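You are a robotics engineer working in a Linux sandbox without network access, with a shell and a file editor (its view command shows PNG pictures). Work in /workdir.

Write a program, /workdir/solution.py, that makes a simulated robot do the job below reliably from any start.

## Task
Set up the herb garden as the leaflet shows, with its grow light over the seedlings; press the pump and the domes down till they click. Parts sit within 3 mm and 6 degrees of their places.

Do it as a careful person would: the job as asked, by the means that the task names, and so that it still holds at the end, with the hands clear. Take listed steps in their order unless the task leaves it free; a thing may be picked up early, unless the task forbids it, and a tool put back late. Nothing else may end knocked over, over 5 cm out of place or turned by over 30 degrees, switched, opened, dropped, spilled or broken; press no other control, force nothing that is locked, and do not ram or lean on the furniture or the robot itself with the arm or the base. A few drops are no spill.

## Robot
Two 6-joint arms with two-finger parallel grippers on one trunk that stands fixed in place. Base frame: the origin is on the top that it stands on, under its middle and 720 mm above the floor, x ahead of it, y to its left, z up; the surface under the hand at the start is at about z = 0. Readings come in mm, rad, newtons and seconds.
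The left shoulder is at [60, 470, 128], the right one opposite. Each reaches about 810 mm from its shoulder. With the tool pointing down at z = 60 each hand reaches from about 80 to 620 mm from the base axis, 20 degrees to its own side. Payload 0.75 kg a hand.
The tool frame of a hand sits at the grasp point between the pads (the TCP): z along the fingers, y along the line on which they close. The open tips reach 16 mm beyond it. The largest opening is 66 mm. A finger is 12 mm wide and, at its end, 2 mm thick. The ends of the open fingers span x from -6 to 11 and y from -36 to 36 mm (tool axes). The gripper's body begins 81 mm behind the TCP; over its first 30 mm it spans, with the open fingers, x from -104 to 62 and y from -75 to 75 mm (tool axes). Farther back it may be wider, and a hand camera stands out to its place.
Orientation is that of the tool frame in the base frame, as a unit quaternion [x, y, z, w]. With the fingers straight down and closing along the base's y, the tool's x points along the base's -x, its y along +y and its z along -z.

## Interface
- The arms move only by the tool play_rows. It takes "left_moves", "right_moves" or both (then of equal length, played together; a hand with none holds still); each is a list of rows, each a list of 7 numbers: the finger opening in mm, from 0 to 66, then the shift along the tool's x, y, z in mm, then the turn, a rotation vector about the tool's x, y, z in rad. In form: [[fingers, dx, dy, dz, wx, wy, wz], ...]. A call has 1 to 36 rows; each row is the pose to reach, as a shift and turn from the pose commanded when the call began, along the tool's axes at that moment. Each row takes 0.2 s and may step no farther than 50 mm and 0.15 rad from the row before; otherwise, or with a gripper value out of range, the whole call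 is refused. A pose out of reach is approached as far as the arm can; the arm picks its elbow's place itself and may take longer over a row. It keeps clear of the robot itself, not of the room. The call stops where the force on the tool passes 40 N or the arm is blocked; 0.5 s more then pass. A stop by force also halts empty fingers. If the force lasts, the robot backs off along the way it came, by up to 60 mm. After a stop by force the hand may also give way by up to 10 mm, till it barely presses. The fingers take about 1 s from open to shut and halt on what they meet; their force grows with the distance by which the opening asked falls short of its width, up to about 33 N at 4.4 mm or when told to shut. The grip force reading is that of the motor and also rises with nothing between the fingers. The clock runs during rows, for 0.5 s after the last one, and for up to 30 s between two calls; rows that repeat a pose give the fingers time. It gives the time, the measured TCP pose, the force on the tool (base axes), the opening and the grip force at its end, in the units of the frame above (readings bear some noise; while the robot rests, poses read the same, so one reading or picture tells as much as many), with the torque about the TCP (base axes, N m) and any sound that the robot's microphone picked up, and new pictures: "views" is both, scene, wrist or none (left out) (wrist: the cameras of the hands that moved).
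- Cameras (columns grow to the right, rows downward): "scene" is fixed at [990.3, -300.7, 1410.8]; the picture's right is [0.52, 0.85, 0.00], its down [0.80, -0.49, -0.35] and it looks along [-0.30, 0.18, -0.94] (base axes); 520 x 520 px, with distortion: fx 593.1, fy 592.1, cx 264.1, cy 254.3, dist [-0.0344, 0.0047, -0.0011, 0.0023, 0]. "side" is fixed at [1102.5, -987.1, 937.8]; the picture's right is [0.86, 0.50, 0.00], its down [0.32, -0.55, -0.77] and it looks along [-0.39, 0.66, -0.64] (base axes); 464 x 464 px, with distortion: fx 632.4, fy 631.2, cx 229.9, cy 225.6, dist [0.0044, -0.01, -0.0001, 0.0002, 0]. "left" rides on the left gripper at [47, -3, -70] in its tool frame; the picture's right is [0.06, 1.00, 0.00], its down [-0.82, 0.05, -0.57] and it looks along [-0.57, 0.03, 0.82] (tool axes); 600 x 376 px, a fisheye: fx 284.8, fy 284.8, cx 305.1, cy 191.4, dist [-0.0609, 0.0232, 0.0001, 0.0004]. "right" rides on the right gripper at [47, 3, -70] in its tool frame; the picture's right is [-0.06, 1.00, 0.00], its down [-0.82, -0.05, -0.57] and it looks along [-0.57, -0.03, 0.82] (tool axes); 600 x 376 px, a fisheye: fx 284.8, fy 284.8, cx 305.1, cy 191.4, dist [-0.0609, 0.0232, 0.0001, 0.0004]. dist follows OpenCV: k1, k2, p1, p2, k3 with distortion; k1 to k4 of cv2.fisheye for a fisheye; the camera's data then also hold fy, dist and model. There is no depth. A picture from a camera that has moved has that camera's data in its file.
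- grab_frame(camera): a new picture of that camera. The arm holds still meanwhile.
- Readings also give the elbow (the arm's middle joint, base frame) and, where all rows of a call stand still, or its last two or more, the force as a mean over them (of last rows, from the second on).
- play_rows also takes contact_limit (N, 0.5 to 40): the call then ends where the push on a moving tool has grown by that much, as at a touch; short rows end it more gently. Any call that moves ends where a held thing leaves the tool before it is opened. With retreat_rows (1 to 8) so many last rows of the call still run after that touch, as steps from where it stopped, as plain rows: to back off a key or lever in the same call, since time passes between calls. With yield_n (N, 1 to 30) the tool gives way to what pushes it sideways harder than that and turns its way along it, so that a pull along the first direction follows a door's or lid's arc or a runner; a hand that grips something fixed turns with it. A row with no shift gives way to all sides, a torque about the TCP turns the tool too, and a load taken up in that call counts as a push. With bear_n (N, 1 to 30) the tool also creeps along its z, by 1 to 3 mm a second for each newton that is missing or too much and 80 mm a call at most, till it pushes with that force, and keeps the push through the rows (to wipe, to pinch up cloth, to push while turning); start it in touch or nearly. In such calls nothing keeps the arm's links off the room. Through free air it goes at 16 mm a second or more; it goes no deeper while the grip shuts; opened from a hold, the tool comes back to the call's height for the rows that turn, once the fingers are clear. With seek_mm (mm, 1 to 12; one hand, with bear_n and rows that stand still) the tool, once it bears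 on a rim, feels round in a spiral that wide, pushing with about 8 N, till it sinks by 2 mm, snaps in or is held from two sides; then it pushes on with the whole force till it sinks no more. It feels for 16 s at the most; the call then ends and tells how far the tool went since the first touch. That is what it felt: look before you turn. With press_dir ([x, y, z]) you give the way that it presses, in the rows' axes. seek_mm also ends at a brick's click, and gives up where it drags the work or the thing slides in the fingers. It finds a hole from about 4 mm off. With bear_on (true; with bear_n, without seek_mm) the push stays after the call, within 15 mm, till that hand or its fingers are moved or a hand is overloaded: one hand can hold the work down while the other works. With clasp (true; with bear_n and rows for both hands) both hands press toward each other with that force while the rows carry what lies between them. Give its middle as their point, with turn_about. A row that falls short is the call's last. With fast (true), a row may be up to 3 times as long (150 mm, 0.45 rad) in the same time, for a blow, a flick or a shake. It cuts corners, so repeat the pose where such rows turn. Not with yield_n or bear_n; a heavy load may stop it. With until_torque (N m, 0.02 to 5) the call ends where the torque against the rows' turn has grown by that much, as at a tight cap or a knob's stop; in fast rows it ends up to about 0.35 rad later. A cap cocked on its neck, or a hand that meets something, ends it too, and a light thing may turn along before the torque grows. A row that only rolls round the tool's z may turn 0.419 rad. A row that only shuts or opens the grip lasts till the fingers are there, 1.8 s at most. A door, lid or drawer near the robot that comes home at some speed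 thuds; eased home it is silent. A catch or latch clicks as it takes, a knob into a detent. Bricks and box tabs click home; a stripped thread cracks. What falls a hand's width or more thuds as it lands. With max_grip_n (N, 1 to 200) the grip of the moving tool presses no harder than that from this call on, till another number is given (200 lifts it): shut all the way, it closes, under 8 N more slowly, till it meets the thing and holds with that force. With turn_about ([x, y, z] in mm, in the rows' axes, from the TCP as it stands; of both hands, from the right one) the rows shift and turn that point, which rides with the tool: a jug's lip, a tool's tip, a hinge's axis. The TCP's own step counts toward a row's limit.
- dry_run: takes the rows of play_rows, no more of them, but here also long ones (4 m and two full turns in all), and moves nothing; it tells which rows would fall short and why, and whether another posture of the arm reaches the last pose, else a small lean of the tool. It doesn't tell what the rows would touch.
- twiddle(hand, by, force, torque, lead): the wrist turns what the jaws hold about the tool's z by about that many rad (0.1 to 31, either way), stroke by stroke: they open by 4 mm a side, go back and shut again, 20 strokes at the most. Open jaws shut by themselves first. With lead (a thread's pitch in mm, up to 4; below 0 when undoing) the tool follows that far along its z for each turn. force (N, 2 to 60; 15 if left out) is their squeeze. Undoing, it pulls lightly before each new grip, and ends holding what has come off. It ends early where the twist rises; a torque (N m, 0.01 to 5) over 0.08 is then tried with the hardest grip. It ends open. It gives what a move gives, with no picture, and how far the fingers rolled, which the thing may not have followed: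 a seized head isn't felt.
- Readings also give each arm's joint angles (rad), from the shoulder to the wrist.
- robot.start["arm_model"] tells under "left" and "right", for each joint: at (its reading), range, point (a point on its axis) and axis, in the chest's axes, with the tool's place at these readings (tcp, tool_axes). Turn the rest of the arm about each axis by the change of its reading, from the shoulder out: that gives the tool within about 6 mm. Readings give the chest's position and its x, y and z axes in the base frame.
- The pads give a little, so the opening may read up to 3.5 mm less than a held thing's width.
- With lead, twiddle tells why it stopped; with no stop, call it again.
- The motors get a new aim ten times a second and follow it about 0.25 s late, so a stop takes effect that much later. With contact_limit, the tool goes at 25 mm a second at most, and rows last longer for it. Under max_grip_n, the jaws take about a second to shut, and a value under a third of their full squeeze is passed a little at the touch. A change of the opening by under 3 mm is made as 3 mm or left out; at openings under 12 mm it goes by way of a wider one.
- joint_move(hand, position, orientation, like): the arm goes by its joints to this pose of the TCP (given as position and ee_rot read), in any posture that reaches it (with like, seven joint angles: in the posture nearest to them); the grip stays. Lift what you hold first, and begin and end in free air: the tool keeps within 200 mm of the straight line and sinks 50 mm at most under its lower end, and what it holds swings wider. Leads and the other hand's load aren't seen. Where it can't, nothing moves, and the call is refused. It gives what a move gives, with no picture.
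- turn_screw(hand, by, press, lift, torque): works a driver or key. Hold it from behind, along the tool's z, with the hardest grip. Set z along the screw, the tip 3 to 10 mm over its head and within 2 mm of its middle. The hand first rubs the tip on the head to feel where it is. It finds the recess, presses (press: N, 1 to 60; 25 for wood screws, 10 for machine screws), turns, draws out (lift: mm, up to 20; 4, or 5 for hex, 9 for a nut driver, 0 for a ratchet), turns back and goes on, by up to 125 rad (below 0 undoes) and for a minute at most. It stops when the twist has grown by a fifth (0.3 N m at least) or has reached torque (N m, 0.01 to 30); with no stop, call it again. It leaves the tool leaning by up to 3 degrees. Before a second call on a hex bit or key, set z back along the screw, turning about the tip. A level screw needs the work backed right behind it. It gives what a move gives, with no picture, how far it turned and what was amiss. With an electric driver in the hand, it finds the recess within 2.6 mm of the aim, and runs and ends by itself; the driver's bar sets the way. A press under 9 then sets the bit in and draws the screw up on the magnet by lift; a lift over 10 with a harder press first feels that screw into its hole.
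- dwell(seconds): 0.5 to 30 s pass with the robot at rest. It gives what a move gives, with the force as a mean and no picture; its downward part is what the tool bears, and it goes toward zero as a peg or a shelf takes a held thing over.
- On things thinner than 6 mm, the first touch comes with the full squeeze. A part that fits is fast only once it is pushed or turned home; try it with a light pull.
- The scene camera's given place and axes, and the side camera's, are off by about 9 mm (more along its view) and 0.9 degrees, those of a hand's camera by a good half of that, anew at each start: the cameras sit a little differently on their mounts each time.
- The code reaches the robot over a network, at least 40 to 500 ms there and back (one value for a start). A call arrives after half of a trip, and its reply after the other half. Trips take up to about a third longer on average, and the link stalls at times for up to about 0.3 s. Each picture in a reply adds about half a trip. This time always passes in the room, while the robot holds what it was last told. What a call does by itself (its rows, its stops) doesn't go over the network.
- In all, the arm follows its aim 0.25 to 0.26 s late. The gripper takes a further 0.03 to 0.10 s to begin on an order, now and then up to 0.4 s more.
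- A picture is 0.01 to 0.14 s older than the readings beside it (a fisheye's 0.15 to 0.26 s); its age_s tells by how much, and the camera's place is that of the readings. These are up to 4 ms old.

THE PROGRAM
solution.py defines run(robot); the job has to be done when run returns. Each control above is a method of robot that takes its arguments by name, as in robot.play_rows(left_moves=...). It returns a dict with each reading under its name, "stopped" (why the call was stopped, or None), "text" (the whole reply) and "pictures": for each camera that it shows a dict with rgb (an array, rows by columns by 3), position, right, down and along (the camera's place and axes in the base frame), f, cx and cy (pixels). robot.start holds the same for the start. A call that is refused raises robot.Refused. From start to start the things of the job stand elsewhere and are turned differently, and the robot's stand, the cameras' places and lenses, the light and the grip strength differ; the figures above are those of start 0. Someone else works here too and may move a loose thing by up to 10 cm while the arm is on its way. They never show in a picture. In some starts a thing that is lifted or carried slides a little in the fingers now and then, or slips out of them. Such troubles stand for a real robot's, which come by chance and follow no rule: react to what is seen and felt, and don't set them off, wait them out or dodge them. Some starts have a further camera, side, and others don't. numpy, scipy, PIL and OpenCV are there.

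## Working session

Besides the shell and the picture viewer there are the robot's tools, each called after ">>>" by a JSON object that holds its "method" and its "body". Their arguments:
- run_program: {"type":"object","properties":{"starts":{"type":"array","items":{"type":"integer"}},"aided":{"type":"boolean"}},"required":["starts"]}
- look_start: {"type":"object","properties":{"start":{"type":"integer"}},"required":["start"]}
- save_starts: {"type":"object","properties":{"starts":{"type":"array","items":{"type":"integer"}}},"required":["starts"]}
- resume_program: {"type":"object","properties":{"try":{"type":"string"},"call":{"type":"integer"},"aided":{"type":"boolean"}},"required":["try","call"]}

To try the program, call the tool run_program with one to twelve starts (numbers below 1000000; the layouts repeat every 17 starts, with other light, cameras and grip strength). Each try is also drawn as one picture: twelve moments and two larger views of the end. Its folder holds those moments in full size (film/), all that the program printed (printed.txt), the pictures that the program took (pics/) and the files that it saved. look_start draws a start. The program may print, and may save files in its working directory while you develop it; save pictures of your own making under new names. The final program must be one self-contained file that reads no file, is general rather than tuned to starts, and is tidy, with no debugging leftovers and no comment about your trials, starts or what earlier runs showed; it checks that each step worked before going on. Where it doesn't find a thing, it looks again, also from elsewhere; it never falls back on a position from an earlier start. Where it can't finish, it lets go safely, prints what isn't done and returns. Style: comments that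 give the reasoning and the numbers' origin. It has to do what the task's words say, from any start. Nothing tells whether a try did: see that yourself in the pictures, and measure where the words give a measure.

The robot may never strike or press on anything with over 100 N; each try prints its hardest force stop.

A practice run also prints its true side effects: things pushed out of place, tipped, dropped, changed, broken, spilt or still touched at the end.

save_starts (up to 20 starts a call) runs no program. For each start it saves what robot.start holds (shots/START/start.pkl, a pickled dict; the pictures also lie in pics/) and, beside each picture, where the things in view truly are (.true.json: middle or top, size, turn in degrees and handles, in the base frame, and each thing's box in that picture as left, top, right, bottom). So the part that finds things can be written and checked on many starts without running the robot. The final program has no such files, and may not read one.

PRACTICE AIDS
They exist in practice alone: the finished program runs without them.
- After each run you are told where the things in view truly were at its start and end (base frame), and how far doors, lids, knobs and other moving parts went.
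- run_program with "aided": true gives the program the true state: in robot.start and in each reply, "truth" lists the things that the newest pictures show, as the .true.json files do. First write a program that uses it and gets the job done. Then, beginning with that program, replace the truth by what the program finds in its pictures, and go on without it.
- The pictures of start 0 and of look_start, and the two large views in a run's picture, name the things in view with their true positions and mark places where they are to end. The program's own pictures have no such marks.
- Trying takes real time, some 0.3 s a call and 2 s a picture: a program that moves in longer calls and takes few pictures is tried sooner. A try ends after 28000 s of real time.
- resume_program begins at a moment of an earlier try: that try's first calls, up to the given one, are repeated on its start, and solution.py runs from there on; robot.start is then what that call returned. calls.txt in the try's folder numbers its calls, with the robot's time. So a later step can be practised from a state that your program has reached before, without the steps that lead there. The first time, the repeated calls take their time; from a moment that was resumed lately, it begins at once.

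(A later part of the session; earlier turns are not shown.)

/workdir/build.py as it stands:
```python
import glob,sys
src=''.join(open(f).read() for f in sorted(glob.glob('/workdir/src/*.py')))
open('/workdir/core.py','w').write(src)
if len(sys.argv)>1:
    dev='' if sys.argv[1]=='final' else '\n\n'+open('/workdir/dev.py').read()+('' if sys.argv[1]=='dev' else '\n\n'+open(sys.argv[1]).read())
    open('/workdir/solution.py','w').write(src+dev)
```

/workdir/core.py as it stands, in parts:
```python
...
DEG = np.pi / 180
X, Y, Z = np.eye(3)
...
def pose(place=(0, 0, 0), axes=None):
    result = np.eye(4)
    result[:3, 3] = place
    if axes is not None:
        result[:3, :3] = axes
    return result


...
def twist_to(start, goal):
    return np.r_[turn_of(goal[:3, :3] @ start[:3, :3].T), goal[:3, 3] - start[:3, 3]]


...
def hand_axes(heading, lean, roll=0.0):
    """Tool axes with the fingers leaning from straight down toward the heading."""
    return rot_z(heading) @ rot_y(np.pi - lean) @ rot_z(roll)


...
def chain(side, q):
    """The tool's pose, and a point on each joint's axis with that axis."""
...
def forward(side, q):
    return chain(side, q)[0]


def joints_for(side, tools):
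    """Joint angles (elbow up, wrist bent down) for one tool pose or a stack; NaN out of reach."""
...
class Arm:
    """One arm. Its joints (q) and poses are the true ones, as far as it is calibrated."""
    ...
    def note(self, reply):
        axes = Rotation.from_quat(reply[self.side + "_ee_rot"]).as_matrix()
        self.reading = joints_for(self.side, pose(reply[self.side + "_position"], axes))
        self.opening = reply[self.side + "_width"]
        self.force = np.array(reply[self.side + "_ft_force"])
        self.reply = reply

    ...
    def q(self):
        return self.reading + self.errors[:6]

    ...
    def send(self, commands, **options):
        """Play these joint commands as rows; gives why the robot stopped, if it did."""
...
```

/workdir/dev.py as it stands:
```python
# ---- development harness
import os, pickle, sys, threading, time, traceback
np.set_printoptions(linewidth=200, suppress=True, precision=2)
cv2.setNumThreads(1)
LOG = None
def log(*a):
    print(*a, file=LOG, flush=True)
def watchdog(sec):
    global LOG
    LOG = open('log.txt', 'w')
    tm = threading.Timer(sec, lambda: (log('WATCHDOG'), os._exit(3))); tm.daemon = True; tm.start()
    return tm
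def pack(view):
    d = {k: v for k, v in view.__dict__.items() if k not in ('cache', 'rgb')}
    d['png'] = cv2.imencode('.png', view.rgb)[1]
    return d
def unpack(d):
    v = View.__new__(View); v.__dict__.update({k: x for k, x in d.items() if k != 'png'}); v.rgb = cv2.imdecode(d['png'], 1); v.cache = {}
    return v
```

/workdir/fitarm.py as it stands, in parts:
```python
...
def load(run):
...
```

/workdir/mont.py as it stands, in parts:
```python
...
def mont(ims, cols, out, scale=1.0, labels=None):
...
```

```bash
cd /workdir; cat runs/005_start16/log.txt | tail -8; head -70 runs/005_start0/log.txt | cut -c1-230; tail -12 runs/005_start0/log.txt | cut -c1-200
```

```text
  File "solution.py", line 526, in go
    s=arm.side; rng=W.rng; need=min(10,clear(s,arm.q)-1)
                                       ~~~~~^^^^^^^^^
  File "solution.py", line 517, in clear
    c,R=W.leaf; l=(b[:,:3]-c)@R   # wedge
        ^^^^^^
AttributeError: type object 'W' has no attribute 'leaf'

dict_keys(['stopped', 'text', 'taken', 'truth', 'pictures']) taken
park left 9 dq [ 5.53 -2.36  2.1   0.    0.2   5.53] err [-0.47  0.06 -0.09  0.35  0.03 -0.32] [ 0.3 -1.   0.2] None
park right 10 dq [-5.16 -3.25  3.43 -0.01 -0.24 -5.15] err [ 0.36  0.26 -0.47 -0.46  0.32  0.2 ] [0.9 0.1 1.2] None
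cal left 4 dq [ 0.12  3.46 -2.45 -0.09 -3.51  0.08] err [-0.04 -0.1  -0.06  0.23  0.17  0.06] [-0.6  0.5  0.9] None
cal left 5 dq [ 1.01  3.6  -2.54 -0.05 -4.07 -0.01] err [ 0.02 -0.07  0.13 -0.02 -0.04 -0.14] [-0.42  0.08 -0.2 ] None
cal left 24 dq [-0.71 -0.56 -0.1   0.    0.87 -6.24] err [-0.03 -0.11 -0.27  0.02  0.32 -0.27] [-0.8  0.   2.1] None
cal left 28 dq [-0.18  0.76 -0.4  -0.9  -0.53  6.18] err [-0.04 -0.32  0.51 -0.06 -0.41  0.27] [-0.73 -0.13  0.3 ] None
cal left 10 dq [-2.29 -1.62  1.96  3.59  1.13 -5.9 ] err [ 0.44  0.55 -0.3  -0.73  0.1   0.6 ] [ 1.56 -0.16 -2.9 ] None
cal left 10 dq [-0.56  0.87 -0.51 -1.   -4.84  3.55] err [-0.1  -0.3  -0.3   0.16  0.52 -0.23] [-1.26  0.16  4.1 ] None
cal left 17 dq [ 0.18  0.67 -1.36 -0.01  3.34  5.9 ] err [ 0.03 -0.12  0.21  0.19 -0.43 -0.18] [1.16 0.25 0.1 ] None
cal left 19 dq [ 0.74 -3.05  2.85 -0.01 -1.62 -5.25] err [-0.17  0.09  0.03  0.38 -0.03 -0.06] [ 0.33 -0.07 -0.7 ] None
cal left 10 dq [-0.23  4.99 -3.34  2.8   1.71  2.38] err [-0.04 -0.38  0.19 -0.54 -0.04  0.08] [-1.85 -1.19  1.3 ] None
cal left 13 dq [ 2.89 -1.08  0.8  -5.04 -0.01 -0.17] err [-0.61  0.39 -0.1   1.1  -0.79 -0.3 ] [ 2.68 -0.87 -4.  ] None
cal left 31 dq [-0.85  0.08 -0.02  1.18  0.77 -6.17] err [ 0.03  0.01  0.21 -0.3  -0.11  0.05] [-0.69 -0.67 -1.1 ] None
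cal left 24 dq [ 0.21  0.66 -0.78  0.01 -1.97  6.25] err [ 0.03 -0.01 -0.06  0.13 -0.02 -0.02] [0.34 0.59 0.6 ] None
park left 10 dq [ 1.5  -3.95  3.28 -0.01  4.68  2.  ] err [-0.28  0.07  0.2   0.   -0.39 -0.05] [ 0.9 -1.3 -1.4] None
cal right 4 dq [-0.09  3.41 -2.36  0.11 -3.59 -0.05] err [-0.02 -0.3   0.53  0.   -0.22 -0.02] [-1.6 -0.1 -1. ] None
cal right 5 dq [-1.    3.64 -2.65 -0.   -3.99  0.  ] err [ 0.09 -0.07 -0.23 -0.13  0.31  0.17] [-0.22  0.42  1.7 ] None
cal right 24 dq [ 0.7  -0.56 -0.08  0.01  0.85  6.24] err [ 0.    0.11 -0.13  0.   -0.03  0.13] [0.7 0.2 0. ] None
cal right 28 dq [ 0.18  0.75 -0.41  0.9  -0.52 -6.17] err [ 0.01 -0.03 -0.07 -0.18 -0.23  0.23] [ 0.97 -0.27  0.8 ] None
cal right 10 dq [ 2.29 -1.65  2.01 -3.57  1.11  5.85] err [-0.23  0.13  0.37  0.6  -0.48 -0.76] [ 0.06  0.56 -3.2 ] None
cal right 10 dq [ 0.54  0.91 -0.58  1.01 -4.78 -3.53] err [ 0.11 -0.27 -0.21 -0.41  0.41  0.67] [-0.96 -0.36  3.4 ] None
cal right 17 dq [-0.18  0.67 -1.36  0.02  3.34 -5.92] err [-0.26 -0.26  0.31 -0.07 -0.33  0.21] [ 1.66 -2.05  0.8 ] None
cal right 19 dq [-0.72 -3.05  2.85  0.   -1.63  5.25] err [ 0.44  0.43 -0.41 -0.5   0.33  0.27] [ 0.63  1.57 -0.2 ] None
cal right 10 dq [ 0.2   4.96 -3.29 -2.79  1.67 -2.4 ] err [ 0.01 -0.38  0.2   0.43 -0.33 -0.28] [-0.85  1.29  1.6 ] None
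cal right 13 dq [-2.89 -1.08  0.8   5.05  0.01  0.19] err [ 0.35  0.4  -0.32 -0.98 -0.13  0.43] [ 1.48 -0.23 -2.9 ] None
cal right 31 dq [ 0.86  0.08 -0.01 -1.18  0.75  6.16] err [-0.13  0.08 -0.04  0.27  0.18 -0.38] [-0.39 -0.03 -0.2 ] None
cal right 24 dq [-0.2   0.66 -0.77 -0.01 -1.98 -6.23] err [-0.03  0.16 -0.5   0.16  0.63 -0.46] [-0.06  0.11  0.6 ] None
park right 10 dq [-1.5  -3.97  3.32 -0.02  4.62 -1.95] err [ 0.04  0.06  0.5   0.   -0.91 -0.07] [ 1.8  0.2 -2.9] None
left [ 1.35 -0.66  0.35 -4.69 -2.45 -0.53 -0.15  0.43 -0.1   0.74  0.85 -6.82]
right [ -0.2   -0.01  -0.29   0.49  -1.64   2.28   0.22  -0.01   0.36   7.52   1.14 -11.51]
unsure 1.289949306450925 3.4623966217041016
 right 11 dq [ 3.54  3.06 -2.23  0.03 -3.23 -0.35] err [-0.04 -0.1  -0.18  0.39  0.21  0.01] [-0.56  0.5   1.87] None
step [0, 0, 0] [-0.1 -0.1 -0.1] want [ 0.  0. -0.  0. -0.  0.] got [-0.   -0.03  0.06  0.   -0.03 -0.  ]
step [0, 0, 1] [-0.01  0.2   1.8 ] want [ 0.   -0.01 -0.17 -0.    0.18  0.  ] got [ 0.02 -0.   -0.34 -0.01  0.34  0.03]
step [0, 0, -1] [-0.57 -0.9  -3.11] want [ 0.    0.01  0.17  0.   -0.19 -0.  ] got [-0.05 -0.08  0.68  0.06 -0.46 -0.03]
step [1, 0, 0] [ 0.51 -0.51  0.3 ] want [-0.08  0.16 -0.24  0.04  0.08 -0.09] got [-0.09  0.01 -0.07  0.05  0.06 -0.1 ]
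step [-1, 0, 0] [-0.72  1.02 -0.3 ] want [ 0.08 -0.16  0.24 -0.04 -0.08  0.09] got [ 0.2  -0.03  0.13 -0.23 -0.19  0.12]
step [0, 1, 0] [-0.31 -0.08  0.18] want [ 0.1   0.13 -0.19 -0.06  0.06  0.12] got [ 0.08  0.05 -0.17 -0.22  0.3   0.05]
step [0, -1, 0] [ 0.15 -0.73 -1.69] want [-0.1  -0.13  0.19  0.06 -0.06 -0.12] got [-0.22 -0.03  0.37  0.49 -0.32 -0.23]
step [0, 0, 3] [0.87 0.49 4.92] want [ 0.   -0.04 -0.51 -0.01  0.55  0.01] got [-0.01  0.05 -0.98 -0.03  0.79 -0.03]
step [0, 0, -3] [-0.28 -0.3  -3.69] want [ 0.    0.04  0.51  0.01 -0.55 -0.01] got [-0.   -0.09  0.87 -0.   -0.88 -0.12]
step [3, 0, 0] [2.3  0.29 1.1 ] want [-0.24  0.48 -0.71  0.13  0.24 -0.28] got [-0.11  0.41 -0.83 -0.07  0.45 -0.08]
step [-3, 0, 0] [-1.38 -0.47 -3.04] want [ 0.24 -0.48  0.71 -0.13 -0.24  0.28] got [ 0.07 -0.01  0.48 -0.05 -0.09  0.13]
step [0, 3, 0] [-1.94  4.22  2.54] want [ 0.3   0.39 -0.57 -0.17  0.18  0.36] got [ 0.46 -0.01 -0.37  0.07  0.03  0.4 ]
step [0, -3, 0] [ 0.55 -3.11 -3.94] want [-0.3  -0.39  0.57  0.17 -0.18 -0.36] got [-0.33 -0.03  0.69  0.13 -0.28 -0.23]
step [0, 0, -30] [ -1.05  -1.29 -25.9 ] want [ 0.    0.77  4.63  0.09 -5.4  -0.16] got [-0.    0.19  4.76 -0.03 -5.17 -0.06]
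step [0, 0, 30] [ 1.95  0.8  25.27] want [ 0.   -0.72 -4.71 -0.08  5.42  0.15] got [-0.05  0.01 -5.   -0.12  5.39 -0.05]
creep [-0.11  0.3   0.71]
pot right 7 dq [-2.61  0.29  1.41 -0.91  2.   -1.86] err [-0.04 -0.7   0.25  0.17 -0.03 -0.01] [-0.94 -0.05  4.19] None
pot right 24 dq [-0.    2.85  1.13 -2.96 -1.01  4.85] err [-0.13 -0.31  0.12 -0.03  0.07  0.31] [ 0.12 -1.37  1.66] None
pot right 35 dq [ 0.    1.9   2.58  0.9  -3.15 -3.31] err [ 0.04 -0.09  0.05 -0.15 -0.09 -0.1 ] [-0.18 -0.1   0.08] None
pot right 21 dq [ 0.    1.47  1.93 -0.86 -2.84  2.06] err [-0.28 -0.13 -0.22  0.78 -0.2  -0.38] [0.7  0.51 0.87] None
pot right 10 dq [ 0.    0.98  2.2  -0.64 -2.67  1.84] err [ 0.23 -0.15  0.37 -0.24 -0.22  0.1 ] [-0.58  1.59 -0.17] None
pot right 14 dq [ 0.    1.37  1.84  1.48 -2.73 -2.24] err [-0.04 -0.21 -0.02 -0.87  0.02  0.63] [-0.77 -2.09  0.98] None
pot right 30 dq [ 0.    1.39  0.94  4.4  -1.45 -4.77] err [-0.14 -0.48  0.17 -1.01  0.12  0.98] [-1.59 -1.22  2.17] None
pot right 17 dq [ 0.    1.66  1.25  1.11 -1.68 -2.62] err [ 0.09 -0.09 -0.18 -0.1  -0.17 -0.17] [ 1.2  -0.08  1.46] None
pot right 18 dq [ 0.    1.27  2.29  0.12 -3.55 -0.24] err [-0.16 -0.04 -0.15  0.7  -0.03 -0.49] [1.15 0.68 1.27] None
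pot right 17 dq [ 0.    1.8   1.71 -1.19 -2.51  2.73] err [ 0.01  0.05 -0.03  0.52 -0.04 -0.25] [-0.7   1.08 -1.24] None
pot right 33 dq [ 0.    1.26  2.22 -0.24 -3.44  0.59] err [ 0.14 -0.13  0.04 -0.08  0.09 -0.05] [-0.35  0.81  0.81] None
pot right 29 dq [ 0.22 -0.03  0.06 -0.4  -0.02 -5.86] err [-0.19  0.1  -0.13  0.29  0.07 -0.36] [ 0.09 -0.59 -0.41] None
pump right 4 dq [ 1.97  2.33 -3.2   2.27 -1.34  0.25] err [ 0.15 -0.65 -0.15 -0.25  0.3   0.33] [0.28 0.53 6.5 ] None
pump right 14 dq [-1.31  0.57 -0.52  3.04  0.81  3.01] err [-0.13  0.04 -0.18 -0.63  0.07 -0.18] [ 0.16 -2.91 -0.38] None
pump right 14 dq [ 0.92 -0.85  1.21 -2.05 -1.81  6.22] err [ 0.11  0.6   0.    0.6  -0.04  0.  ] [-0.69  2.31 -5.19] None
pump right 17 dq [ 0.49  0.49 -0.78 -1.37  1.06  6.25] err [-0.05 -0.47 -0.31  0.24  0.44 -0.3 ] [0.41 0.13 5.49] None
pump right 8 dq [-1.14  0.64 -1.72  2.92  1.83 -6.23] err [-0.03 -0.36  0.37 -0.32 -0.28  0.15] [-0.31 -1.42  1.3 ] None
pump right 15 dq [ 0.15  0.13 -0.06 -0.24 -0.05 -5.75] err [ 0.13  0.31 -0.39  0.04 -0.11  0.05] [ 1.71  1.61 -0.72] None
float right 4 dq [ 2.38 -0.27 -2.51  0.89  2.34 -2.41] err [ 0.06  0.54  0.19 -0.07 -0.18  0.  ] [-0.08  0.29 -5.97] None
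float right 17 dq [ 0.    2.32  1.3  -3.56 -0.61  5.04] err [-0.12 -0.83  0.28  0.66 -0.48 -0.71] [-1.37 -0.66  3.21] None
float right 18 dq [ 0.09  1.14 -2.35  1.98  1.89  4.07] err [ 0.05 -0.19  0.02 -0.04  0.05  0.14] [-0.27  0.24  1.7 ] None
hand left 15 dq [-2.97  1.07 -1.62 -1.67 -2.32  2.69] err [ 0.4   0.34 -0.48 -0.18  0.45 -0.18] [ 2.67  0.95 -0.11] None
hand left 10 dq [ 2.26  4.81 -3.35 -5.88  3.62  6.24] err [-0.21  0.06 -0.95  0.45  0.07 -0.3 ] [-1.03 -1.45  2.44] None
hand left 27 dq [-2.39  1.09  0.22  5.19 -0.93  2.15] err [ 0.06  0.16  0.08 -0.51 -0.04  0.04] [-0.48 -1.38 -2.85] None
hand left 33 dq [-0.23 -0.25  1.3   1.05 -0.34 -6.26] err [ 0.12  0.07 -0.19 -0.1  -0.07 -0.04] [ 0.8  -0.36  0.34] None
hand left 36 dq [ 1.62  1.15 -1.65 -3.89  0.54 -3.56] err [-0.12  0.22 -0.41  0.39  0.11  0.28] [ 0.29 -0.64 -0.64] None
park left 27 dq [ 1.28 -1.66  2.36  1.82  0.55  6.15] err [ 0.03 -0.06  0.05 -0.21 -0.2   0.12] [ 0.44 -0.6   0.04] None
10 10.0
20 20.0
30 30.0
40 40.0
50 50.0
66 66.0
```

```bash
cd /workdir && cat > e2.py <<'E'
def run(robot):
    tm=watchdog(900); D=[]
    try:
        R=Arm(robot,'right'); rng=np.random.default_rng(0); B=np.array([0.25,1.2,0.6,0.2,0.4,0.2])*DEG
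        def jm(T):
            R.note(robot.joint_move(hand='right',position=[float(v) for v in T[:3,3]],orientation=[float(v) for v in Rotation.from_matrix(T[:3,:3]).as_quat()]))
            R.command=joints_for('right',T); D.append(('jm',np.array([R.command]),R.reading,R.reply['time_s'],R.force,R.reply['right_wrist_torque'],R.reply['right_joint angles'])); return R.command.copy()
        def sd(tag,c):
            st=R.send(list(c)); D.append((tag,np.array(c),R.reading,R.reply['time_s'],R.force,R.reply['right_wrist_torque'],R.reply['right_joint angles']))
            if st: log(tag,st)
        def stair(q0):
            for a in np.r_[np.arange(.25,1.8,.25),np.arange(1.5,-1.8,-.25),np.arange(-1.5,1.8,.25),1,0]: sd('stair',[q0+B*a])
        q0=jm(pose([500,-150,220],hand_axes(0.6,0.5,0.3))); stair(q0)
        for k in range(30):
            a=rng.choice([-1,1],6)*rng.uniform(.5,1.6,6); n=rng.choice([1,2,2,4]); sd('pulse',[q0+B*a]*n+[q0])
        for k in range(12):
            o=rng.uniform(-.5,.5,6); A=rng.choice([1,1.3,1.6]); n=8
            sd('dither',[q0+B*(o+A*(-1)**i*(1 if k%2 else 1-i/16)) for i in range(n)]+[q0+B*o])
        for k in range(12):
            a=rng.uniform(-1,1,6)*3*DEG; n=rng.choice([2,4,8]); c=R.command; sd('ramp',[c+(q0+a-c)*i/n for i in range(1,n+1)]); sd('hold',[R.command])
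        for k in range(3):
            sd('side',[q0+B*2*(-1)**k]); sd('back',[q0-B*0.2*(-1)**k])
            for i in range(3): sd('wait',[R.command]*8)
        stair(jm(pose([400,-400,200],hand_axes(0.1,0.0,0))))
        stair(jm(pose([620,-100,240],hand_axes(0.6,0.9,0))))
    except Exception:
        log(traceback.format_exc())
    pickle.dump(D,open('data.pkl','wb')); tm.cancel()
E
python3 build.py e2.py
```

```text
(no output)
```

>>> {"method": "run_program", "body": {"starts": [0,2,5,9], "aided": true}}

```text
start 0: the program ran to its end; ended at 234 s after 195 calls; force stops 0; side effects: none; picture: runs/006_start0/film.png
truly, at the start (base frame, mm): herb garden tank middle [465.0, -40.0, 43.0], turned 94.0 degrees; level float middle [570.0, -290.0, 61.0], turned 90.0 degrees; garden deck middle [387.0, -341.0, 26.0], turned 90.0 degrees; net pot middle [498.0, -330.0, 36.0], turned -78.0 degrees; basil seedling middle [647.0, 292.0, 19.0], turned -87.0 degrees; net pot middle [633.0, -505.0, 23.0], turned -127.0 degrees; basil seedling middle [543.0, 308.0, 46.0], turned 89.0 degrees; net pot middle [495.0, -522.0, 23.0], turned 164.0 degrees; basil seedling middle [626.0, 424.0, 38.0], turned -1.0 degrees; grow light middle [456.0, 287.0, 17.0], turned 89.0 degrees; water pump middle [576.0, -405.0, 24.0], turned 178.0 degrees; seedling dome middle [461.0, 240.0, 39.0], turned 89.0 degrees; seedling dome middle [612.0, 142.0, 35.0], turned -75.0 degrees; seedling dome middle [465.0, 388.0, 39.0], turned 89.0 degrees; herb garden leaflet middle [157.0, -96.0, 133.0], turned 91.0 degrees; seedling board middle [467.0, 287.0, 4.0], turned 89.0 degrees
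truly, at the end (base frame, mm): herb garden tank middle [465.0, -40.0, 43.0], turned 94.0 degrees; level float middle [570.0, -290.0, 61.0], turned 90.0 degrees; garden deck middle [387.0, -341.0, 26.0], turned 90.0 degrees; net pot middle [498.0, -330.0, 36.0], turned -78.0 degrees; basil seedling middle [647.0, 292.0, 19.0], turned -87.0 degrees; net pot middle [633.0, -505.0, 23.0], turned -127.0 degrees; basil seedling middle [543.0, 308.0, 46.0], turned 89.0 degrees; net pot middle [495.0, -522.0, 23.0], turned 164.0 degrees; basil seedling middle [626.0, 424.0, 38.0], turned -1.0 degrees; grow light middle [456.0, 287.0, 17.0], turned 89.0 degrees; water pump middle [576.0, -405.0, 24.0], turned 178.0 degrees; seedling dome middle [461.0, 240.0, 39.0], turned 89.0 degrees; seedling dome middle [612.0, 142.0, 35.0], turned -75.0 degrees; seedling dome middle [465.0, 388.0, 39.0], turned 89.0 degrees; seedling board middle [467.0, 287.0, 4.0], turned 89.0 degrees; herb garden leaflet middle [157.0, -96.0, 133.0], turned 91.0 degrees

start 2: the program ran to its end; ended at 278 s after 195 calls; force stops 0; side effects: none; picture: runs/006_start2/film.png
truly, at the start (base frame, mm): herb garden tank middle [501.0, -32.0, 43.0], turned 86.0 degrees; level float middle [614.0, -308.0, 61.0], turned 82.0 degrees; garden deck middle [413.0, -390.0, 25.0], turned -91.0 degrees; net pot middle [529.0, -376.0, 36.0], turned -6.0 degrees; basil seedling middle [584.0, 276.0, 46.0], turned 85.0 degrees; net pot middle [543.0, -283.0, 36.0], turned -111.0 degrees; basil seedling middle [611.0, 217.0, 38.0], turned 42.0 degrees; net pot middle [617.0, -527.0, 23.0], turned -178.0 degrees; basil seedling middle [616.0, 433.0, 38.0], turned -110.0 degrees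; grow light middle [445.0, 281.0, 17.0], turned 83.0 degrees; water pump middle [523.0, -202.0, 20.0], turned -7.0 degrees; seedling dome middle [446.0, 233.0, 39.0], turned 83.0 degrees; seedling dome middle [409.0, 312.0, 39.0], turned 83.0 degrees; seedling dome middle [463.0, 380.0, 39.0], turned 83.0 degrees; herb garden leaflet middle [195.0, -126.0, 133.0], turned 80.0 degrees; seedling board middle [456.0, 280.0, 4.0], turned 83.0 degrees
truly, at the end (base frame, mm): herb garden tank middle [501.0, -32.0, 43.0], turned 86.0 degrees; level float middle [614.0, -308.0, 61.0], turned 82.0 degrees; garden deck middle [413.0, -390.0, 25.0], turned -91.0 degrees; net pot middle [529.0, -376.0, 36.0], turned -6.0 degrees; basil seedling middle [584.0, 276.0, 46.0], turned 85.0 degrees; net pot middle [543.0, -283.0, 36.0], turned -111.0 degrees; basil seedling middle [611.0, 217.0, 38.0], turned 42.0 degrees; net pot middle [617.0, -527.0, 23.0], turned -178.0 degrees; basil seedling middle [616.0, 433.0, 38.0], turned -110.0 degrees; grow light middle [445.0, 281.0, 17.0], turned 83.0 degrees; water pump middle [523.0, -202.0, 20.0], turned -7.0 degrees; seedling dome middle [446.0, 233.0, 39.0], turned 83.0 degrees; seedling dome middle [409.0, 312.0, 39.0], turned 83.0 degrees; seedling dome middle [463.0, 380.0, 39.0], turned 83.0 degrees; seedling board middle [456.0, 280.0, 4.0], turned 83.0 degrees; deck board middle [500.0, -343.0, 8.0], turned 82.0 degrees

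start 5: the program ran to its end; ended at 259 s after 195 calls; force stops 0; side effects: none; picture: runs/006_start5/film.png
truly, at the start (base frame, mm): herb garden tank middle [479.0, 87.0, 43.0], turned 80.0 degrees; level float middle [592.0, -191.0, 61.0], turned 89.0 degrees; garden deck middle [408.0, -237.0, 26.0], turned 89.0 degrees; net pot middle [565.0, -432.0, 23.0], turned 14.0 degrees; basil seedling middle [626.0, 282.0, 38.0], turned -52.0 degrees; net pot middle [519.0, -239.0, 36.0], turned 89.0 degrees; basil seedling middle [650.0, 419.0, 19.0], turned 66.0 degrees; net pot middle [650.0, -59.0, 23.0], turned -66.0 degrees; basil seedling middle [608.0, 532.0, 46.0], turned -85.0 degrees; grow light middle [452.0, 421.0, 17.0], turned 86.0 degrees; water pump middle [612.0, -265.0, 24.0], turned -30.0 degrees; seedling dome middle [454.0, 373.0, 39.0], turned 86.0 degrees; seedling dome middle [415.0, 450.0, 39.0], turned 86.0 degrees; seedling dome middle [465.0, 521.0, 39.0], turned 86.0 degrees; herb garden leaflet middle [190.0, 24.0, 133.0], turned 98.0 degrees; deck board middle [483.0, -238.0, 8.0], turned 89.0 degrees
truly, at the end (base frame, mm): herb garden tank middle [479.0, 87.0, 43.0], turned 80.0 degrees; level float middle [592.0, -191.0, 61.0], turned 89.0 degrees; garden deck middle [408.0, -237.0, 26.0], turned 89.0 degrees; net pot middle [565.0, -432.0, 23.0], turned 14.0 degrees; basil seedling middle [626.0, 282.0, 38.0], turned -52.0 degrees; net pot middle [519.0, -239.0, 36.0], turned 89.0 degrees; basil seedling middle [650.0, 419.0, 19.0], turned 66.0 degrees; net pot middle [650.0, -59.0, 23.0], turned -66.0 degrees; basil seedling middle [608.0, 532.0, 46.0], turned -85.0 degrees; grow light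 middle [452.0, 421.0, 17.0], turned 86.0 degrees; water pump middle [612.0, -265.0, 24.0], turned -30.0 degrees; seedling dome middle [454.0, 373.0, 39.0], turned 86.0 degrees; seedling dome middle [415.0, 450.0, 39.0], turned 86.0 degrees; seedling dome middle [465.0, 521.0, 39.0], turned 86.0 degrees; deck board middle [483.0, -238.0, 8.0], turned 89.0 degrees; herb garden leaflet middle [190.0, 24.0, 133.0], turned 98.0 degrees

start 9: the program ran to its end; ended at 225 s after 195 calls; force stops 0; side effects: none; picture: runs/006_start9/film.png
truly, at the start (base frame, mm): herb garden tank middle [462.0, -26.0, 43.0], turned 86.0 degrees; level float middle [561.0, -299.0, 61.0], turned 86.0 degrees; garden deck middle [375.0, -337.0, 26.0], turned 86.0 degrees; net pot middle [623.0, -191.0, 23.0], turned 131.0 degrees; basil seedling middle [564.0, 156.0, 38.0], turned 104.0 degrees; net pot middle [490.0, -395.0, 36.0], turned 71.0 degrees; basil seedling middle [654.0, 303.0, 19.0], turned -82.0 degrees; net pot middle [488.0, -216.0, 36.0], turned -176.0 degrees; basil seedling middle [597.0, 410.0, 46.0], turned -166.0 degrees; grow light middle [462.0, 322.0, 17.0], turned 94.0 degrees; water pump middle [550.0, -475.0, 24.0], turned -21.0 degrees; seedling dome middle [472.0, 275.0, 39.0], turned 94.0 degrees; seedling dome middle [421.0, 346.0, 39.0], turned 94.0 degrees; seedling dome middle [460.0, 423.0, 39.0], turned 94.0 degrees; herb garden leaflet middle [173.0, 10.0, 133.0], turned 91.0 degrees; seedling board middle [473.0, 324.0, 4.0], turned 94.0 degrees
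truly, at the end (base frame, mm): herb garden tank middle [462.0, -26.0, 43.0], turned 86.0 degrees; level float middle [561.0, -299.0, 61.0], turned 86.0 degrees; garden deck middle [375.0, -337.0, 26.0], turned 86.0 degrees; net pot middle [623.0, -191.0, 23.0], turned 131.0 degrees; basil seedling middle [564.0, 156.0, 38.0], turned 104.0 degrees; net pot middle [490.0, -395.0, 36.0], turned 71.0 degrees; basil seedling middle [654.0, 303.0, 19.0], turned -82.0 degrees; net pot middle [488.0, -216.0, 36.0], turned -176.0 degrees; basil seedling middle [597.0, 410.0, 46.0], turned -166.0 degrees; grow light middle [462.0, 322.0, 17.0], turned 94.0 degrees; water pump middle [550.0, -475.0, 24.0], turned -21.0 degrees; seedling dome middle [472.0, 275.0, 39.0], turned 94.0 degrees; seedling dome middle [421.0, 346.0, 39.0], turned 94.0 degrees; seedling dome middle [460.0, 423.0, 39.0], turned 94.0 degrees; seedling board middle [473.0, 324.0, 4.0], turned 94.0 degrees; herb garden leaflet middle [173.0, 10.0, 133.0], turned 91.0 degrees
```

```bash
cd /workdir && python3 -c "import matplotlib" 2>&1; cat > plot.py <<'E'
import cv2,numpy as np
def panel(series,w=320,h=260,title='',lim=None):
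    im=np.full((h,w,3),255,np.uint8); A=np.vstack([np.c_[x,y] for x,y,*_ in series])
    lo,hi=(A.min(0),A.max(0)) if lim is None else map(np.array,lim); sp=hi-lo+1e-9
    f=lambda x,y:np.c_[30+(np.array(x)-lo[0])/sp[0]*(w-40),h-20-(np.array(y)-lo[1])/sp[1]*(h-40)].astype(np.int32)
    cv2.polylines(im,[f([lo[0],hi[0]],[0,0]),f([0,0],[lo[1],hi[1]])],0,(200,200,200))
    C=[(200,0,0),(0,0,220),(0,150,0),(150,0,150),(0,150,200),(0,0,0)]
    for k,(x,y,*o) in enumerate(series):
        p=f(x,y)
        if not o: cv2.polylines(im,[p],0,C[k%6],1,cv2.LINE_AA)
        for a in p: cv2.circle(im,tuple(int(v) for v in a),2,C[k%6],-1)
    cv2.putText(im,f'{title} x[{lo[0]:.2f},{hi[0]:.2f}] y[{lo[1]:.2f},{hi[1]:.2f}]',(2,12),0,.38,(0,0,0)); return im
E
python3 - <<'E'
import pickle,numpy as np
from plot import *; from mont import mont
P=[]
for s in(0,2,5,9):
    D=pickle.load(open(f'runs/006_start{s}/data.pkl','rb'))
    G=[]
    for d in D:
        if d[0]=='jm': G.append([d])
        elif d[0]=='stair': G[-1].append(d)
    for j in range(6):
        P.append(panel([(np.degrees([d[1][-1][j]-g[0][1][0][j] for d in g[1:]]),np.degrees([d[2][j]-g[0][1][0][j] for d in g[1:]])) for g in G],title=f's{s} j{j}'))
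mont(P,6,'view/a.png')
E
```

```text
Traceback (most recent call last):
  File "<string>", line 1, in <module>
    import matplotlib
ModuleNotFoundError: No module named 'matplotlib'
```

View /workdir/view/a.png

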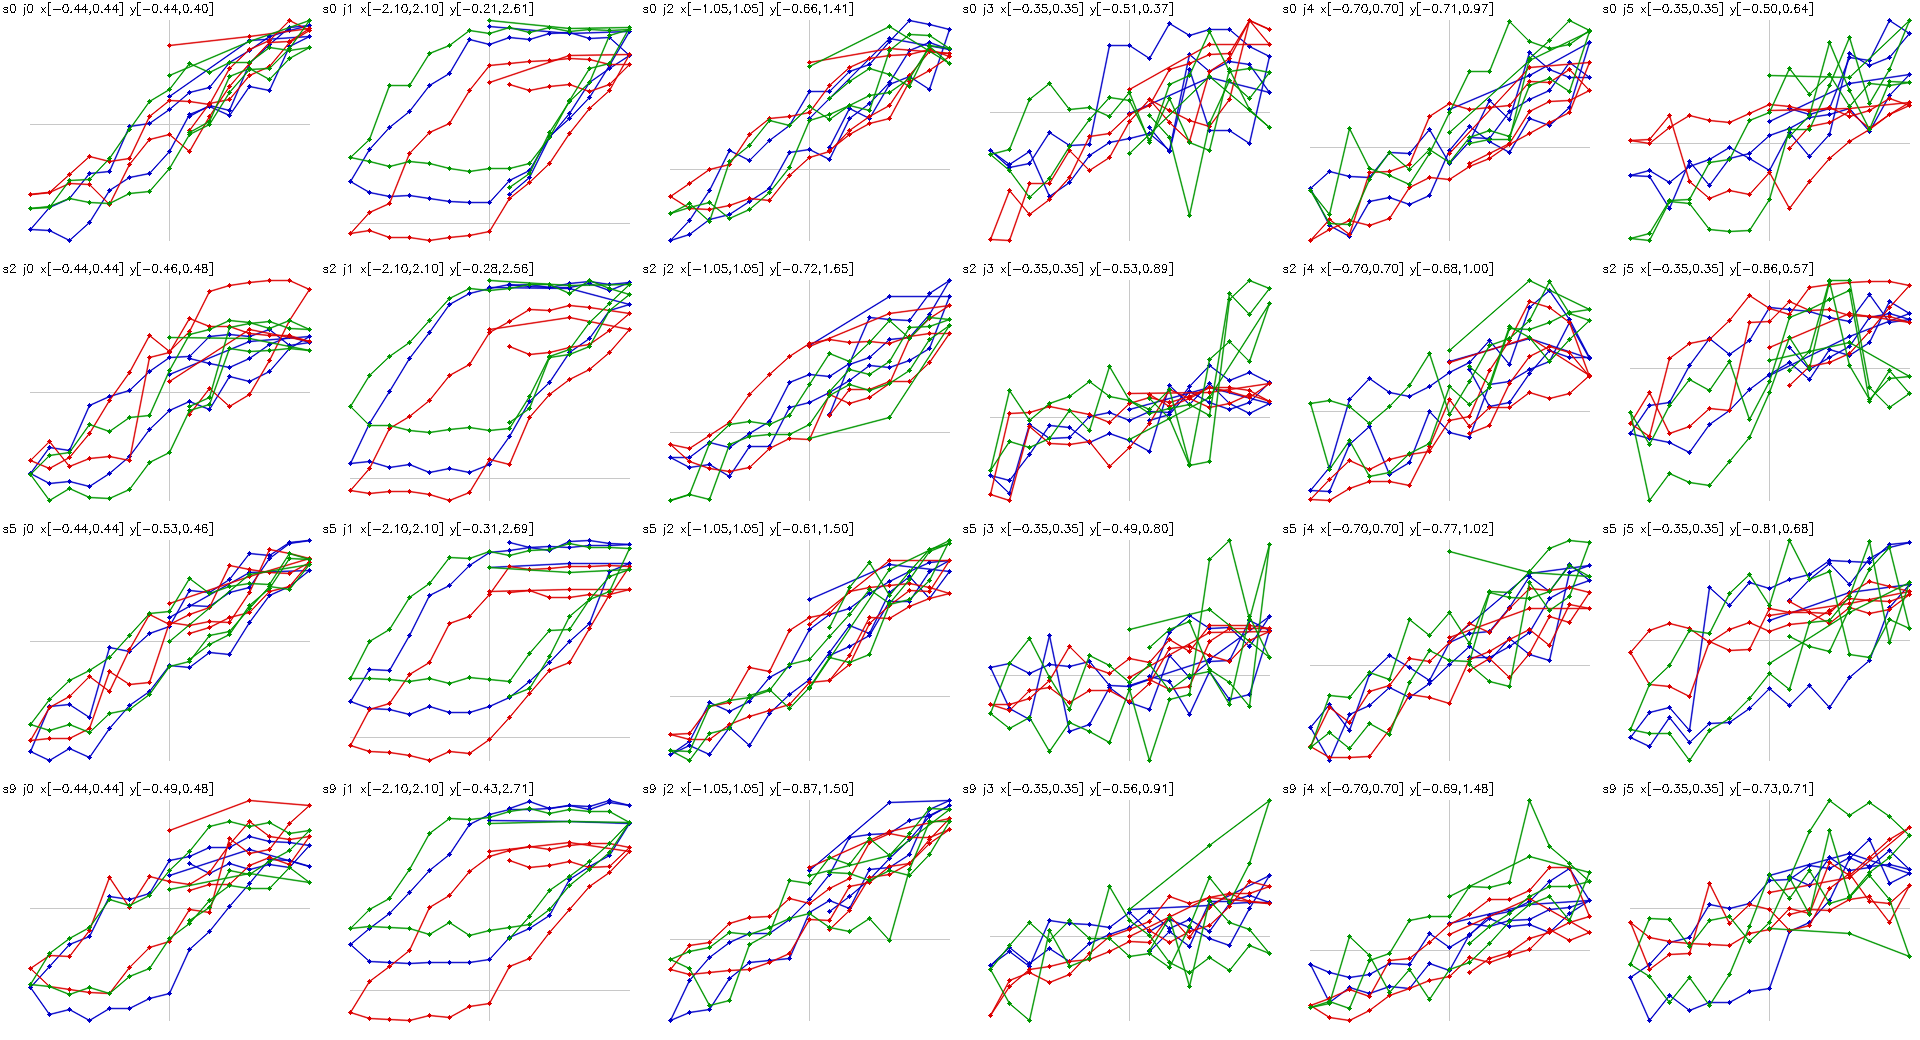

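```bash
cd /workdir && cat > fitj.py <<'E'
import pickle,numpy as np,sys
from core import *
from scipy.optimize import least_squares
np.set_printoptions(linewidth=200,suppress=True,precision=2)
def sim(D,P):
    # P: sag,band,tau_creep,tau_slide arrays(6); one-step-ahead free simulation
    sg,B,tc,ts=P; out=[]; q=np.degrees(D[0][2]).copy(); c=np.degrees(D[0][1][0]); dt=0.05
    for a,b in zip(D[:-1],D[1:]):
        rows=np.degrees(b[1]); T=b[3]-a[3]; n=len(rows); pre=max(T-0.2*n-0.5,0)
        t=np.arange(0,T,dt)
        U=np.array([np.interp(t,pre+0.15+0.2*np.arange(n+1),np.r_[c[j],rows[:,j]]) for j in range(6)]).T
        for u in U:
            e=u+sg-q; q=q+np.clip(e,-B,B)*(1-np.exp(-dt/tc))+(e-np.clip(e,-B,B))*(1-np.exp(-dt/ts))
        c=rows[-1]; out.append(q.copy())
    return np.array(out)
for s in(0,2,5,9):
    D=pickle.load(open(f'runs/006_start{s}/data.pkl','rb')); n=[i for i,d in enumerate(D) if d[0]=='jm'][1]; D=D[:n]
    Y=np.degrees([d[2] for d in D[1:]])
    x=np.array([[0,1.1,.4,0,.1,0],[.1,1.1,.4,.1,.2,.1],np.log([3,20,1,1,1,1]),np.log([.1]*6)])
    f=lambda x:sim(D,(x[0],np.abs(x[1]),np.exp(x[2]),np.exp(x[3])))-Y
    for it in range(8):
        r=f(x); J=np.array([(f(x+np.eye(4)[k][:,None]*0.02)-r)/0.02 for k in range(4)])
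        for j in range(6):
            A=J[:,:,j].T; x[:,j]-=np.linalg.solve(A.T@A+np.diag([.1,1,.1,.1]),A.T@r[:,j])
    r=f(x); print(s,'sag',x[0],'band',x[1],'tc',np.exp(x[2]),'ts',np.exp(x[3]),'res',r.std(0))
    tw=np.array([twist_to(forward('right',np.radians(y+e)),forward('right',np.radians(y))) for y,e in zip(Y,r)])*([1/DEG]*3+[1]*3)
    tags=np.array([d[0] for d in D[1:]])
    for t in('stair','pulse','dither','ramp','hold','wait'): print('   ',t,np.sqrt((tw[tags==t]**2).mean(0)))
    print('   autocorr',np.array([np.corrcoef(tw[1:,k],tw[:-1,k])[0,1] for k in range(6)]))
    w=[d for d in D if d[0] in('back','wait')][:8]
    if s==0:
        for d in w: print(d[0],np.degrees(d[2]-d[1][-1]),np.degrees(np.array(d[6])[[0,1,3,4,5,6]]-d[1][-1]),d[4])
E
python3 fitj.py
```

```text
0 sag [-0.05  1.34  0.49  0.03 -0.05 -0.04] band [0.1  1.15 0.5  0.09 0.38 0.1 ] tc [ 4.25 94.47  1.56  9.83  1.45  0.93] ts [0.13 0.16 0.11 0.18 0.04 0.22] res [0.07 0.15 0.22 0.14 0.18 0.15]
    stair [0.13 0.15 0.11 0.45 0.5  0.98]
    pulse [0.13 0.17 0.11 0.52 0.51 1.17]
    dither [0.12 0.16 0.1  0.42 0.43 1.77]
    ramp [0.11 0.11 0.1  0.54 0.59 0.99]
    hold [0.13 0.15 0.13 0.67 0.6  1.18]
    wait [0.09 0.31 0.12 0.89 0.76 1.44]
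   autocorr [0.28 0.26 0.5  0.3  0.41 0.44]
back [0.02 2.71 1.   0.13 0.11 0.11] [-0.    2.76  0.99  0.16  0.13  0.05] [ 0.8  0.8 -6.4]
wait [-0.02  2.57  0.8   0.14 -0.08  0.05] [-0.    2.71  0.7   0.16  0.13  0.05] [ 0.4  1.9 -6.1]
wait [-0.04  2.56  0.52  0.16  0.22  0.02] [-0.    2.59  0.58  0.16  0.13  0.05] [ 2.5  3.2 -4.5]
wait [-0.02  2.55  0.36  0.06  0.29  0.19] [-0.    2.48  0.47  0.16  0.13  0.05] [ 3.9  3.4 -4.5]
back [-0.14 -0.14  0.62 -0.33 -0.54  0.07] [-0.1  -0.12  0.63 -0.26 -0.66 -0.09] [1.6 0.2 4.6]
wait [-0.11 -0.1   0.88 -0.31 -0.59 -0.02] [-0.1  -0.01  0.86 -0.26 -0.66 -0.09] [-0.6 -1.   3.3]
wait [-0.11 -0.11  1.06 -0.14 -0.68 -0.05] [-0.1  -0.01  0.92 -0.15 -0.54 -0.03] [-5.8 -3.2 -0.2]
wait [-0.08  0.    0.94 -0.21 -0.53 -0.  ] [-0.1   0.11  0.92 -0.15 -0.54 -0.03] [-4.8 -3.9 -0.9]
2 sag [-0.07  1.35  0.45  0.04  0.07 -0.06] band [0.13 1.11 0.6  0.14 0.25 0.08] tc [11.19 28.82  1.71  0.75  3.04  8.01] ts [0.11 0.13 0.09 0.11 0.18 0.24] res [0.12 0.17 0.32 0.15 0.21 0.21]
    stair [0.14 0.19 0.12 0.58 0.57 1.44]
    pulse [0.14 0.22 0.11 0.86 0.97 1.88]
    dither [0.15 0.13 0.14 0.83 1.51 1.58]
    ramp [0.14 0.12 0.18 0.8  0.84 1.21]
    hold [0.11 0.16 0.15 0.94 0.89 1.12]
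    wait [0.18 0.27 0.05 1.08 1.58 2.46]
   autocorr [0.46 0.32 0.27 0.52 0.55 0.52]
5 sag [-0.06  1.39  0.41  0.05  0.03 -0.09] band [0.11 1.19 0.41 0.17 0.26 0.13] tc [ 6.79 25.55  1.38  2.79  1.32  2.41] ts [0.15 0.13 0.16 0.13 0.15 0.05] res [0.09 0.12 0.15 0.17 0.15 0.23]
    stair [0.15 0.16 0.22 0.6  0.57 0.92]
    pulse [0.11 0.12 0.11 0.42 0.44 0.84]
    dither [0.14 0.19 0.1  0.42 0.5  2.21]
    ramp [0.1  0.17 0.15 0.42 0.63 1.23]
    hold [0.12 0.18 0.17 0.74 0.62 1.25]
    wait [0.14 0.41 0.07 1.19 0.53 2.12]
   autocorr [0.25 0.47 0.59 0.55 0.43 0.49]
9 sag [-0.06  1.37  0.43  0.02  0.05 -0.05] band [0.17 1.13 0.34 0.29 0.17 0.07] tc [11.13 31.37  1.03  1.25  1.38  6.25] ts [0.08 0.17 0.21 0.09 0.12 0.27] res [0.09 0.13 0.26 0.12 0.2  0.19]
    stair [0.11 0.15 0.11 0.49 0.5  1.1 ]
    pulse [0.12 0.17 0.11 0.64 0.67 1.62]
    dither [0.18 0.23 0.16 0.7  0.61 2.  ]
    ramp [0.11 0.14 0.09 0.72 0.96 1.46]
    hold [0.13 0.15 0.15 0.72 0.77 0.95]
    wait [0.13 0.35 0.1  1.18 0.86 2.69]
   autocorr [0.12 0.32 0.36 0.54 0.41 0.43]
```

```bash
cd /workdir && cat > fitj2.py <<'E'
import pickle,numpy as np,sys
from core import *
np.set_printoptions(linewidth=200,suppress=True,precision=2)
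dt=0.05
def prep(D):
    U=[];idx=[];c=np.degrees(D[0][1][0])
    for a,b in zip(D[:-1],D[1:]):
        rows=np.degrees(b[1]); T=b[3]-a[3]; n=len(rows); pre=max(T-0.2*n-0.5,0)
        t=np.arange(0,T-1e-6,dt)
        U+=list(np.array([np.interp(t,pre+0.15+0.2*np.arange(n+1),np.r_[c[j],rows[:,j]]) for j in range(6)]).T); idx.append(len(U)-1); c=rows[-1]
    return np.array(U),idx,np.degrees(D[0][2]),np.degrees([d[2] for d in D[1:]]),np.array([d[0] for d in D[1:]])
def sim(U,idx,q0,X):
    sg,B,ts,C=X[:,:6],np.abs(X[:,6:12]),np.exp(X[:,12:18]),X[:,18:54].reshape(-1,6,6)
    q=np.tile(q0,(len(X),1)); out=[]; k=1-np.exp(-dt/ts); S=set(idx)
    for i,u in enumerate(U):
        e=u+sg-q; s=np.clip(e,-B,B); q=q+dt*(C@s[:,:,None])[:,:,0]+(e-s)*k
        if i in S: out.append(q)
    return np.array(out).transpose(1,0,2)
if __name__=='__main__':
  for s in(0,2,5,9):
    D=pickle.load(open(f'runs/006_start{s}/data.pkl','rb')); n=[i for i,d in enumerate(D) if d[0]=='jm'][1]; U,idx,q0,Y,tags=prep(D[:n])
    x=np.r_[[0,1.35,.45,0,0,0],[.13,1.15,.5,.15,.3,.1],np.log([.13]*6),np.diag([.15,.03,.7,.5,.6,.3]).ravel()]; x0=x.copy()
    W=np.r_[[.1]*6,[.5]*6,[.1]*6,[.15]*36]
    for it in range(12):
        o=sim(U,idx,q0,np.vstack([x,x+np.eye(54)*0.01])); r=(o[0]-Y).ravel(); J=((o[1:]-o[0])/0.01).reshape(54,-1).T
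        x-=0.7*np.linalg.solve(J.T@J+np.diag(W**2)+0.02*np.eye(54),J.T@r+W**2*(x-x0))
    r=o[0]-Y; print(s,'sag',x[:6],'band',x[6:12],'ts',np.exp(x[12:18]),'res',r.std(0))
    if s in(0,9): print(x[18:].reshape(6,6))
    else: print(x[18:].reshape(6,6)[1:3])
    tw=np.array([twist_to(forward('right',np.radians(y+e)),forward('right',np.radians(y))) for y,e in zip(Y,r)])*([1/DEG]*3+[1]*3)
    print('   rms',np.sqrt((tw**2).mean(0)),'autocorr',np.array([np.corrcoef(tw[1:,k],tw[:-1,k])[0,1] for k in range(6)]))
    pickle.dump(x,open(f'runs/006_start{s}/x.pkl','wb'))
E
OMP_NUM_THREADS=1 python3 fitj2.py
```

```text
0 sag [-0.09  1.34  0.53  0.03 -0.07 -0.05] band [0.14 1.17 0.45 0.09 0.39 0.09] ts [0.12 0.15 0.17 0.18 0.05 0.2 ] res [0.06 0.15 0.21 0.13 0.17 0.15]
[[-0.24 -0.01  0.19 -0.23  0.27  0.02]
 [-0.08  0.03 -0.1   0.05 -0.07 -0.03]
 [ 0.39 -0.1   0.59 -0.06  0.54 -0.69]
 [ 0.14 -0.05 -0.2   0.75 -0.07  0.67]
 [-0.64  0.07  0.07 -0.58  0.74  0.81]
 [ 0.04 -0.01  0.27 -0.32  0.32  0.14]]
   rms [0.12 0.16 0.12 0.56 0.56 1.16] autocorr [0.29 0.24 0.61 0.33 0.42 0.39]
2 sag [-0.06  1.36  0.48  0.04  0.08 -0.06] band [0.21 1.15 0.56 0.39 0.24 0.08] ts [0.07 0.09 0.07 0.02 0.2  0.24] res [0.13 0.17 0.3  0.14 0.24 0.2 ]
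[[ 0.24  0.06 -0.    0.25  0.1  -0.69]
 [-1.66  0.02  0.17 -0.54  1.12 -0.3 ]]
   rms [0.15 0.23 0.13 0.87 1.02 1.76] autocorr [0.36 0.35 0.36 0.42 0.51 0.51]
5 sag [-0.07  1.38  0.41  0.06  0.03 -0.11] band [0.11 1.18 0.43 0.13 0.2  0.25] ts [0.12 0.14 0.14 0.16 0.18 0.02] res [0.07 0.12 0.14 0.14 0.15 0.18]
[[ 0.14  0.03  0.   -0.17  0.06 -0.16]
 [-0.63  0.03  0.79  0.18 -0.36  0.53]]
   rms [0.14 0.17 0.15 0.5  0.53 1.25] autocorr [0.32 0.44 0.43 0.53 0.37 0.5 ]
9 sag [-0.07  1.36  0.42  0.02  0.05 -0.06] band [0.16 1.13 0.41 0.08 0.26 0.14] ts [0.07 0.16 0.15 0.2  0.02 0.18] res [0.09 0.13 0.25 0.12 0.19 0.18]
[[ 0.01 -0.05  0.01  0.7  -0.05 -0.37]
 [-0.08  0.05  0.01 -0.18  0.15  0.11]
 [-0.55 -0.08  1.12  0.21  0.53 -0.26]
 [ 0.33 -0.09  0.05 -0.38 -0.02  0.18]
 [ 0.27  0.03 -0.29 -0.26  0.64  0.2 ]
 [-1.64  0.12  0.64  0.68 -0.15  0.64]]
   rms [0.13 0.18 0.12 0.62 0.73 1.49] autocorr [0.13 0.26 0.31 0.47 0.48 0.38]
```

```bash
cd /workdir && python3 - <<'E'
import pickle,numpy as np
from core import *
from plot import *; from mont import mont
P=[]
for s in(0,2,5):
    D=pickle.load(open(f'runs/006_start{s}/data.pkl','rb')); n=[i for i,d in enumerate(D) if d[0]=='jm'][1]; D=D[:n]
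    t=np.array([d[3] for d in D]); e=np.degrees([d[2]-d[1][-1] for d in D]); e2=np.degrees([np.array(d[6])[[0,1,3,4,5,6]]-d[1][-1] for d in D])
    tau=[]
    for d in D:
        T,p,a=chain('right',d[2]); tau.append([(np.cross(T[:3,3]-p[j],d[4])*1e-3+d[5])@a[j] for j in range(6)])
    tau=np.array(tau)
    for j in(1,2):
        P.append(panel([(t,e[:,j]),(t,e2[:,j]),(t,tau[:,j]*0.15)],w=960,h=330,title=f's{s} j{j} blue e, red e(joint), green tau*.15'))
mont(P,2,'view/a.png')
E
```

```text
(no output)
```

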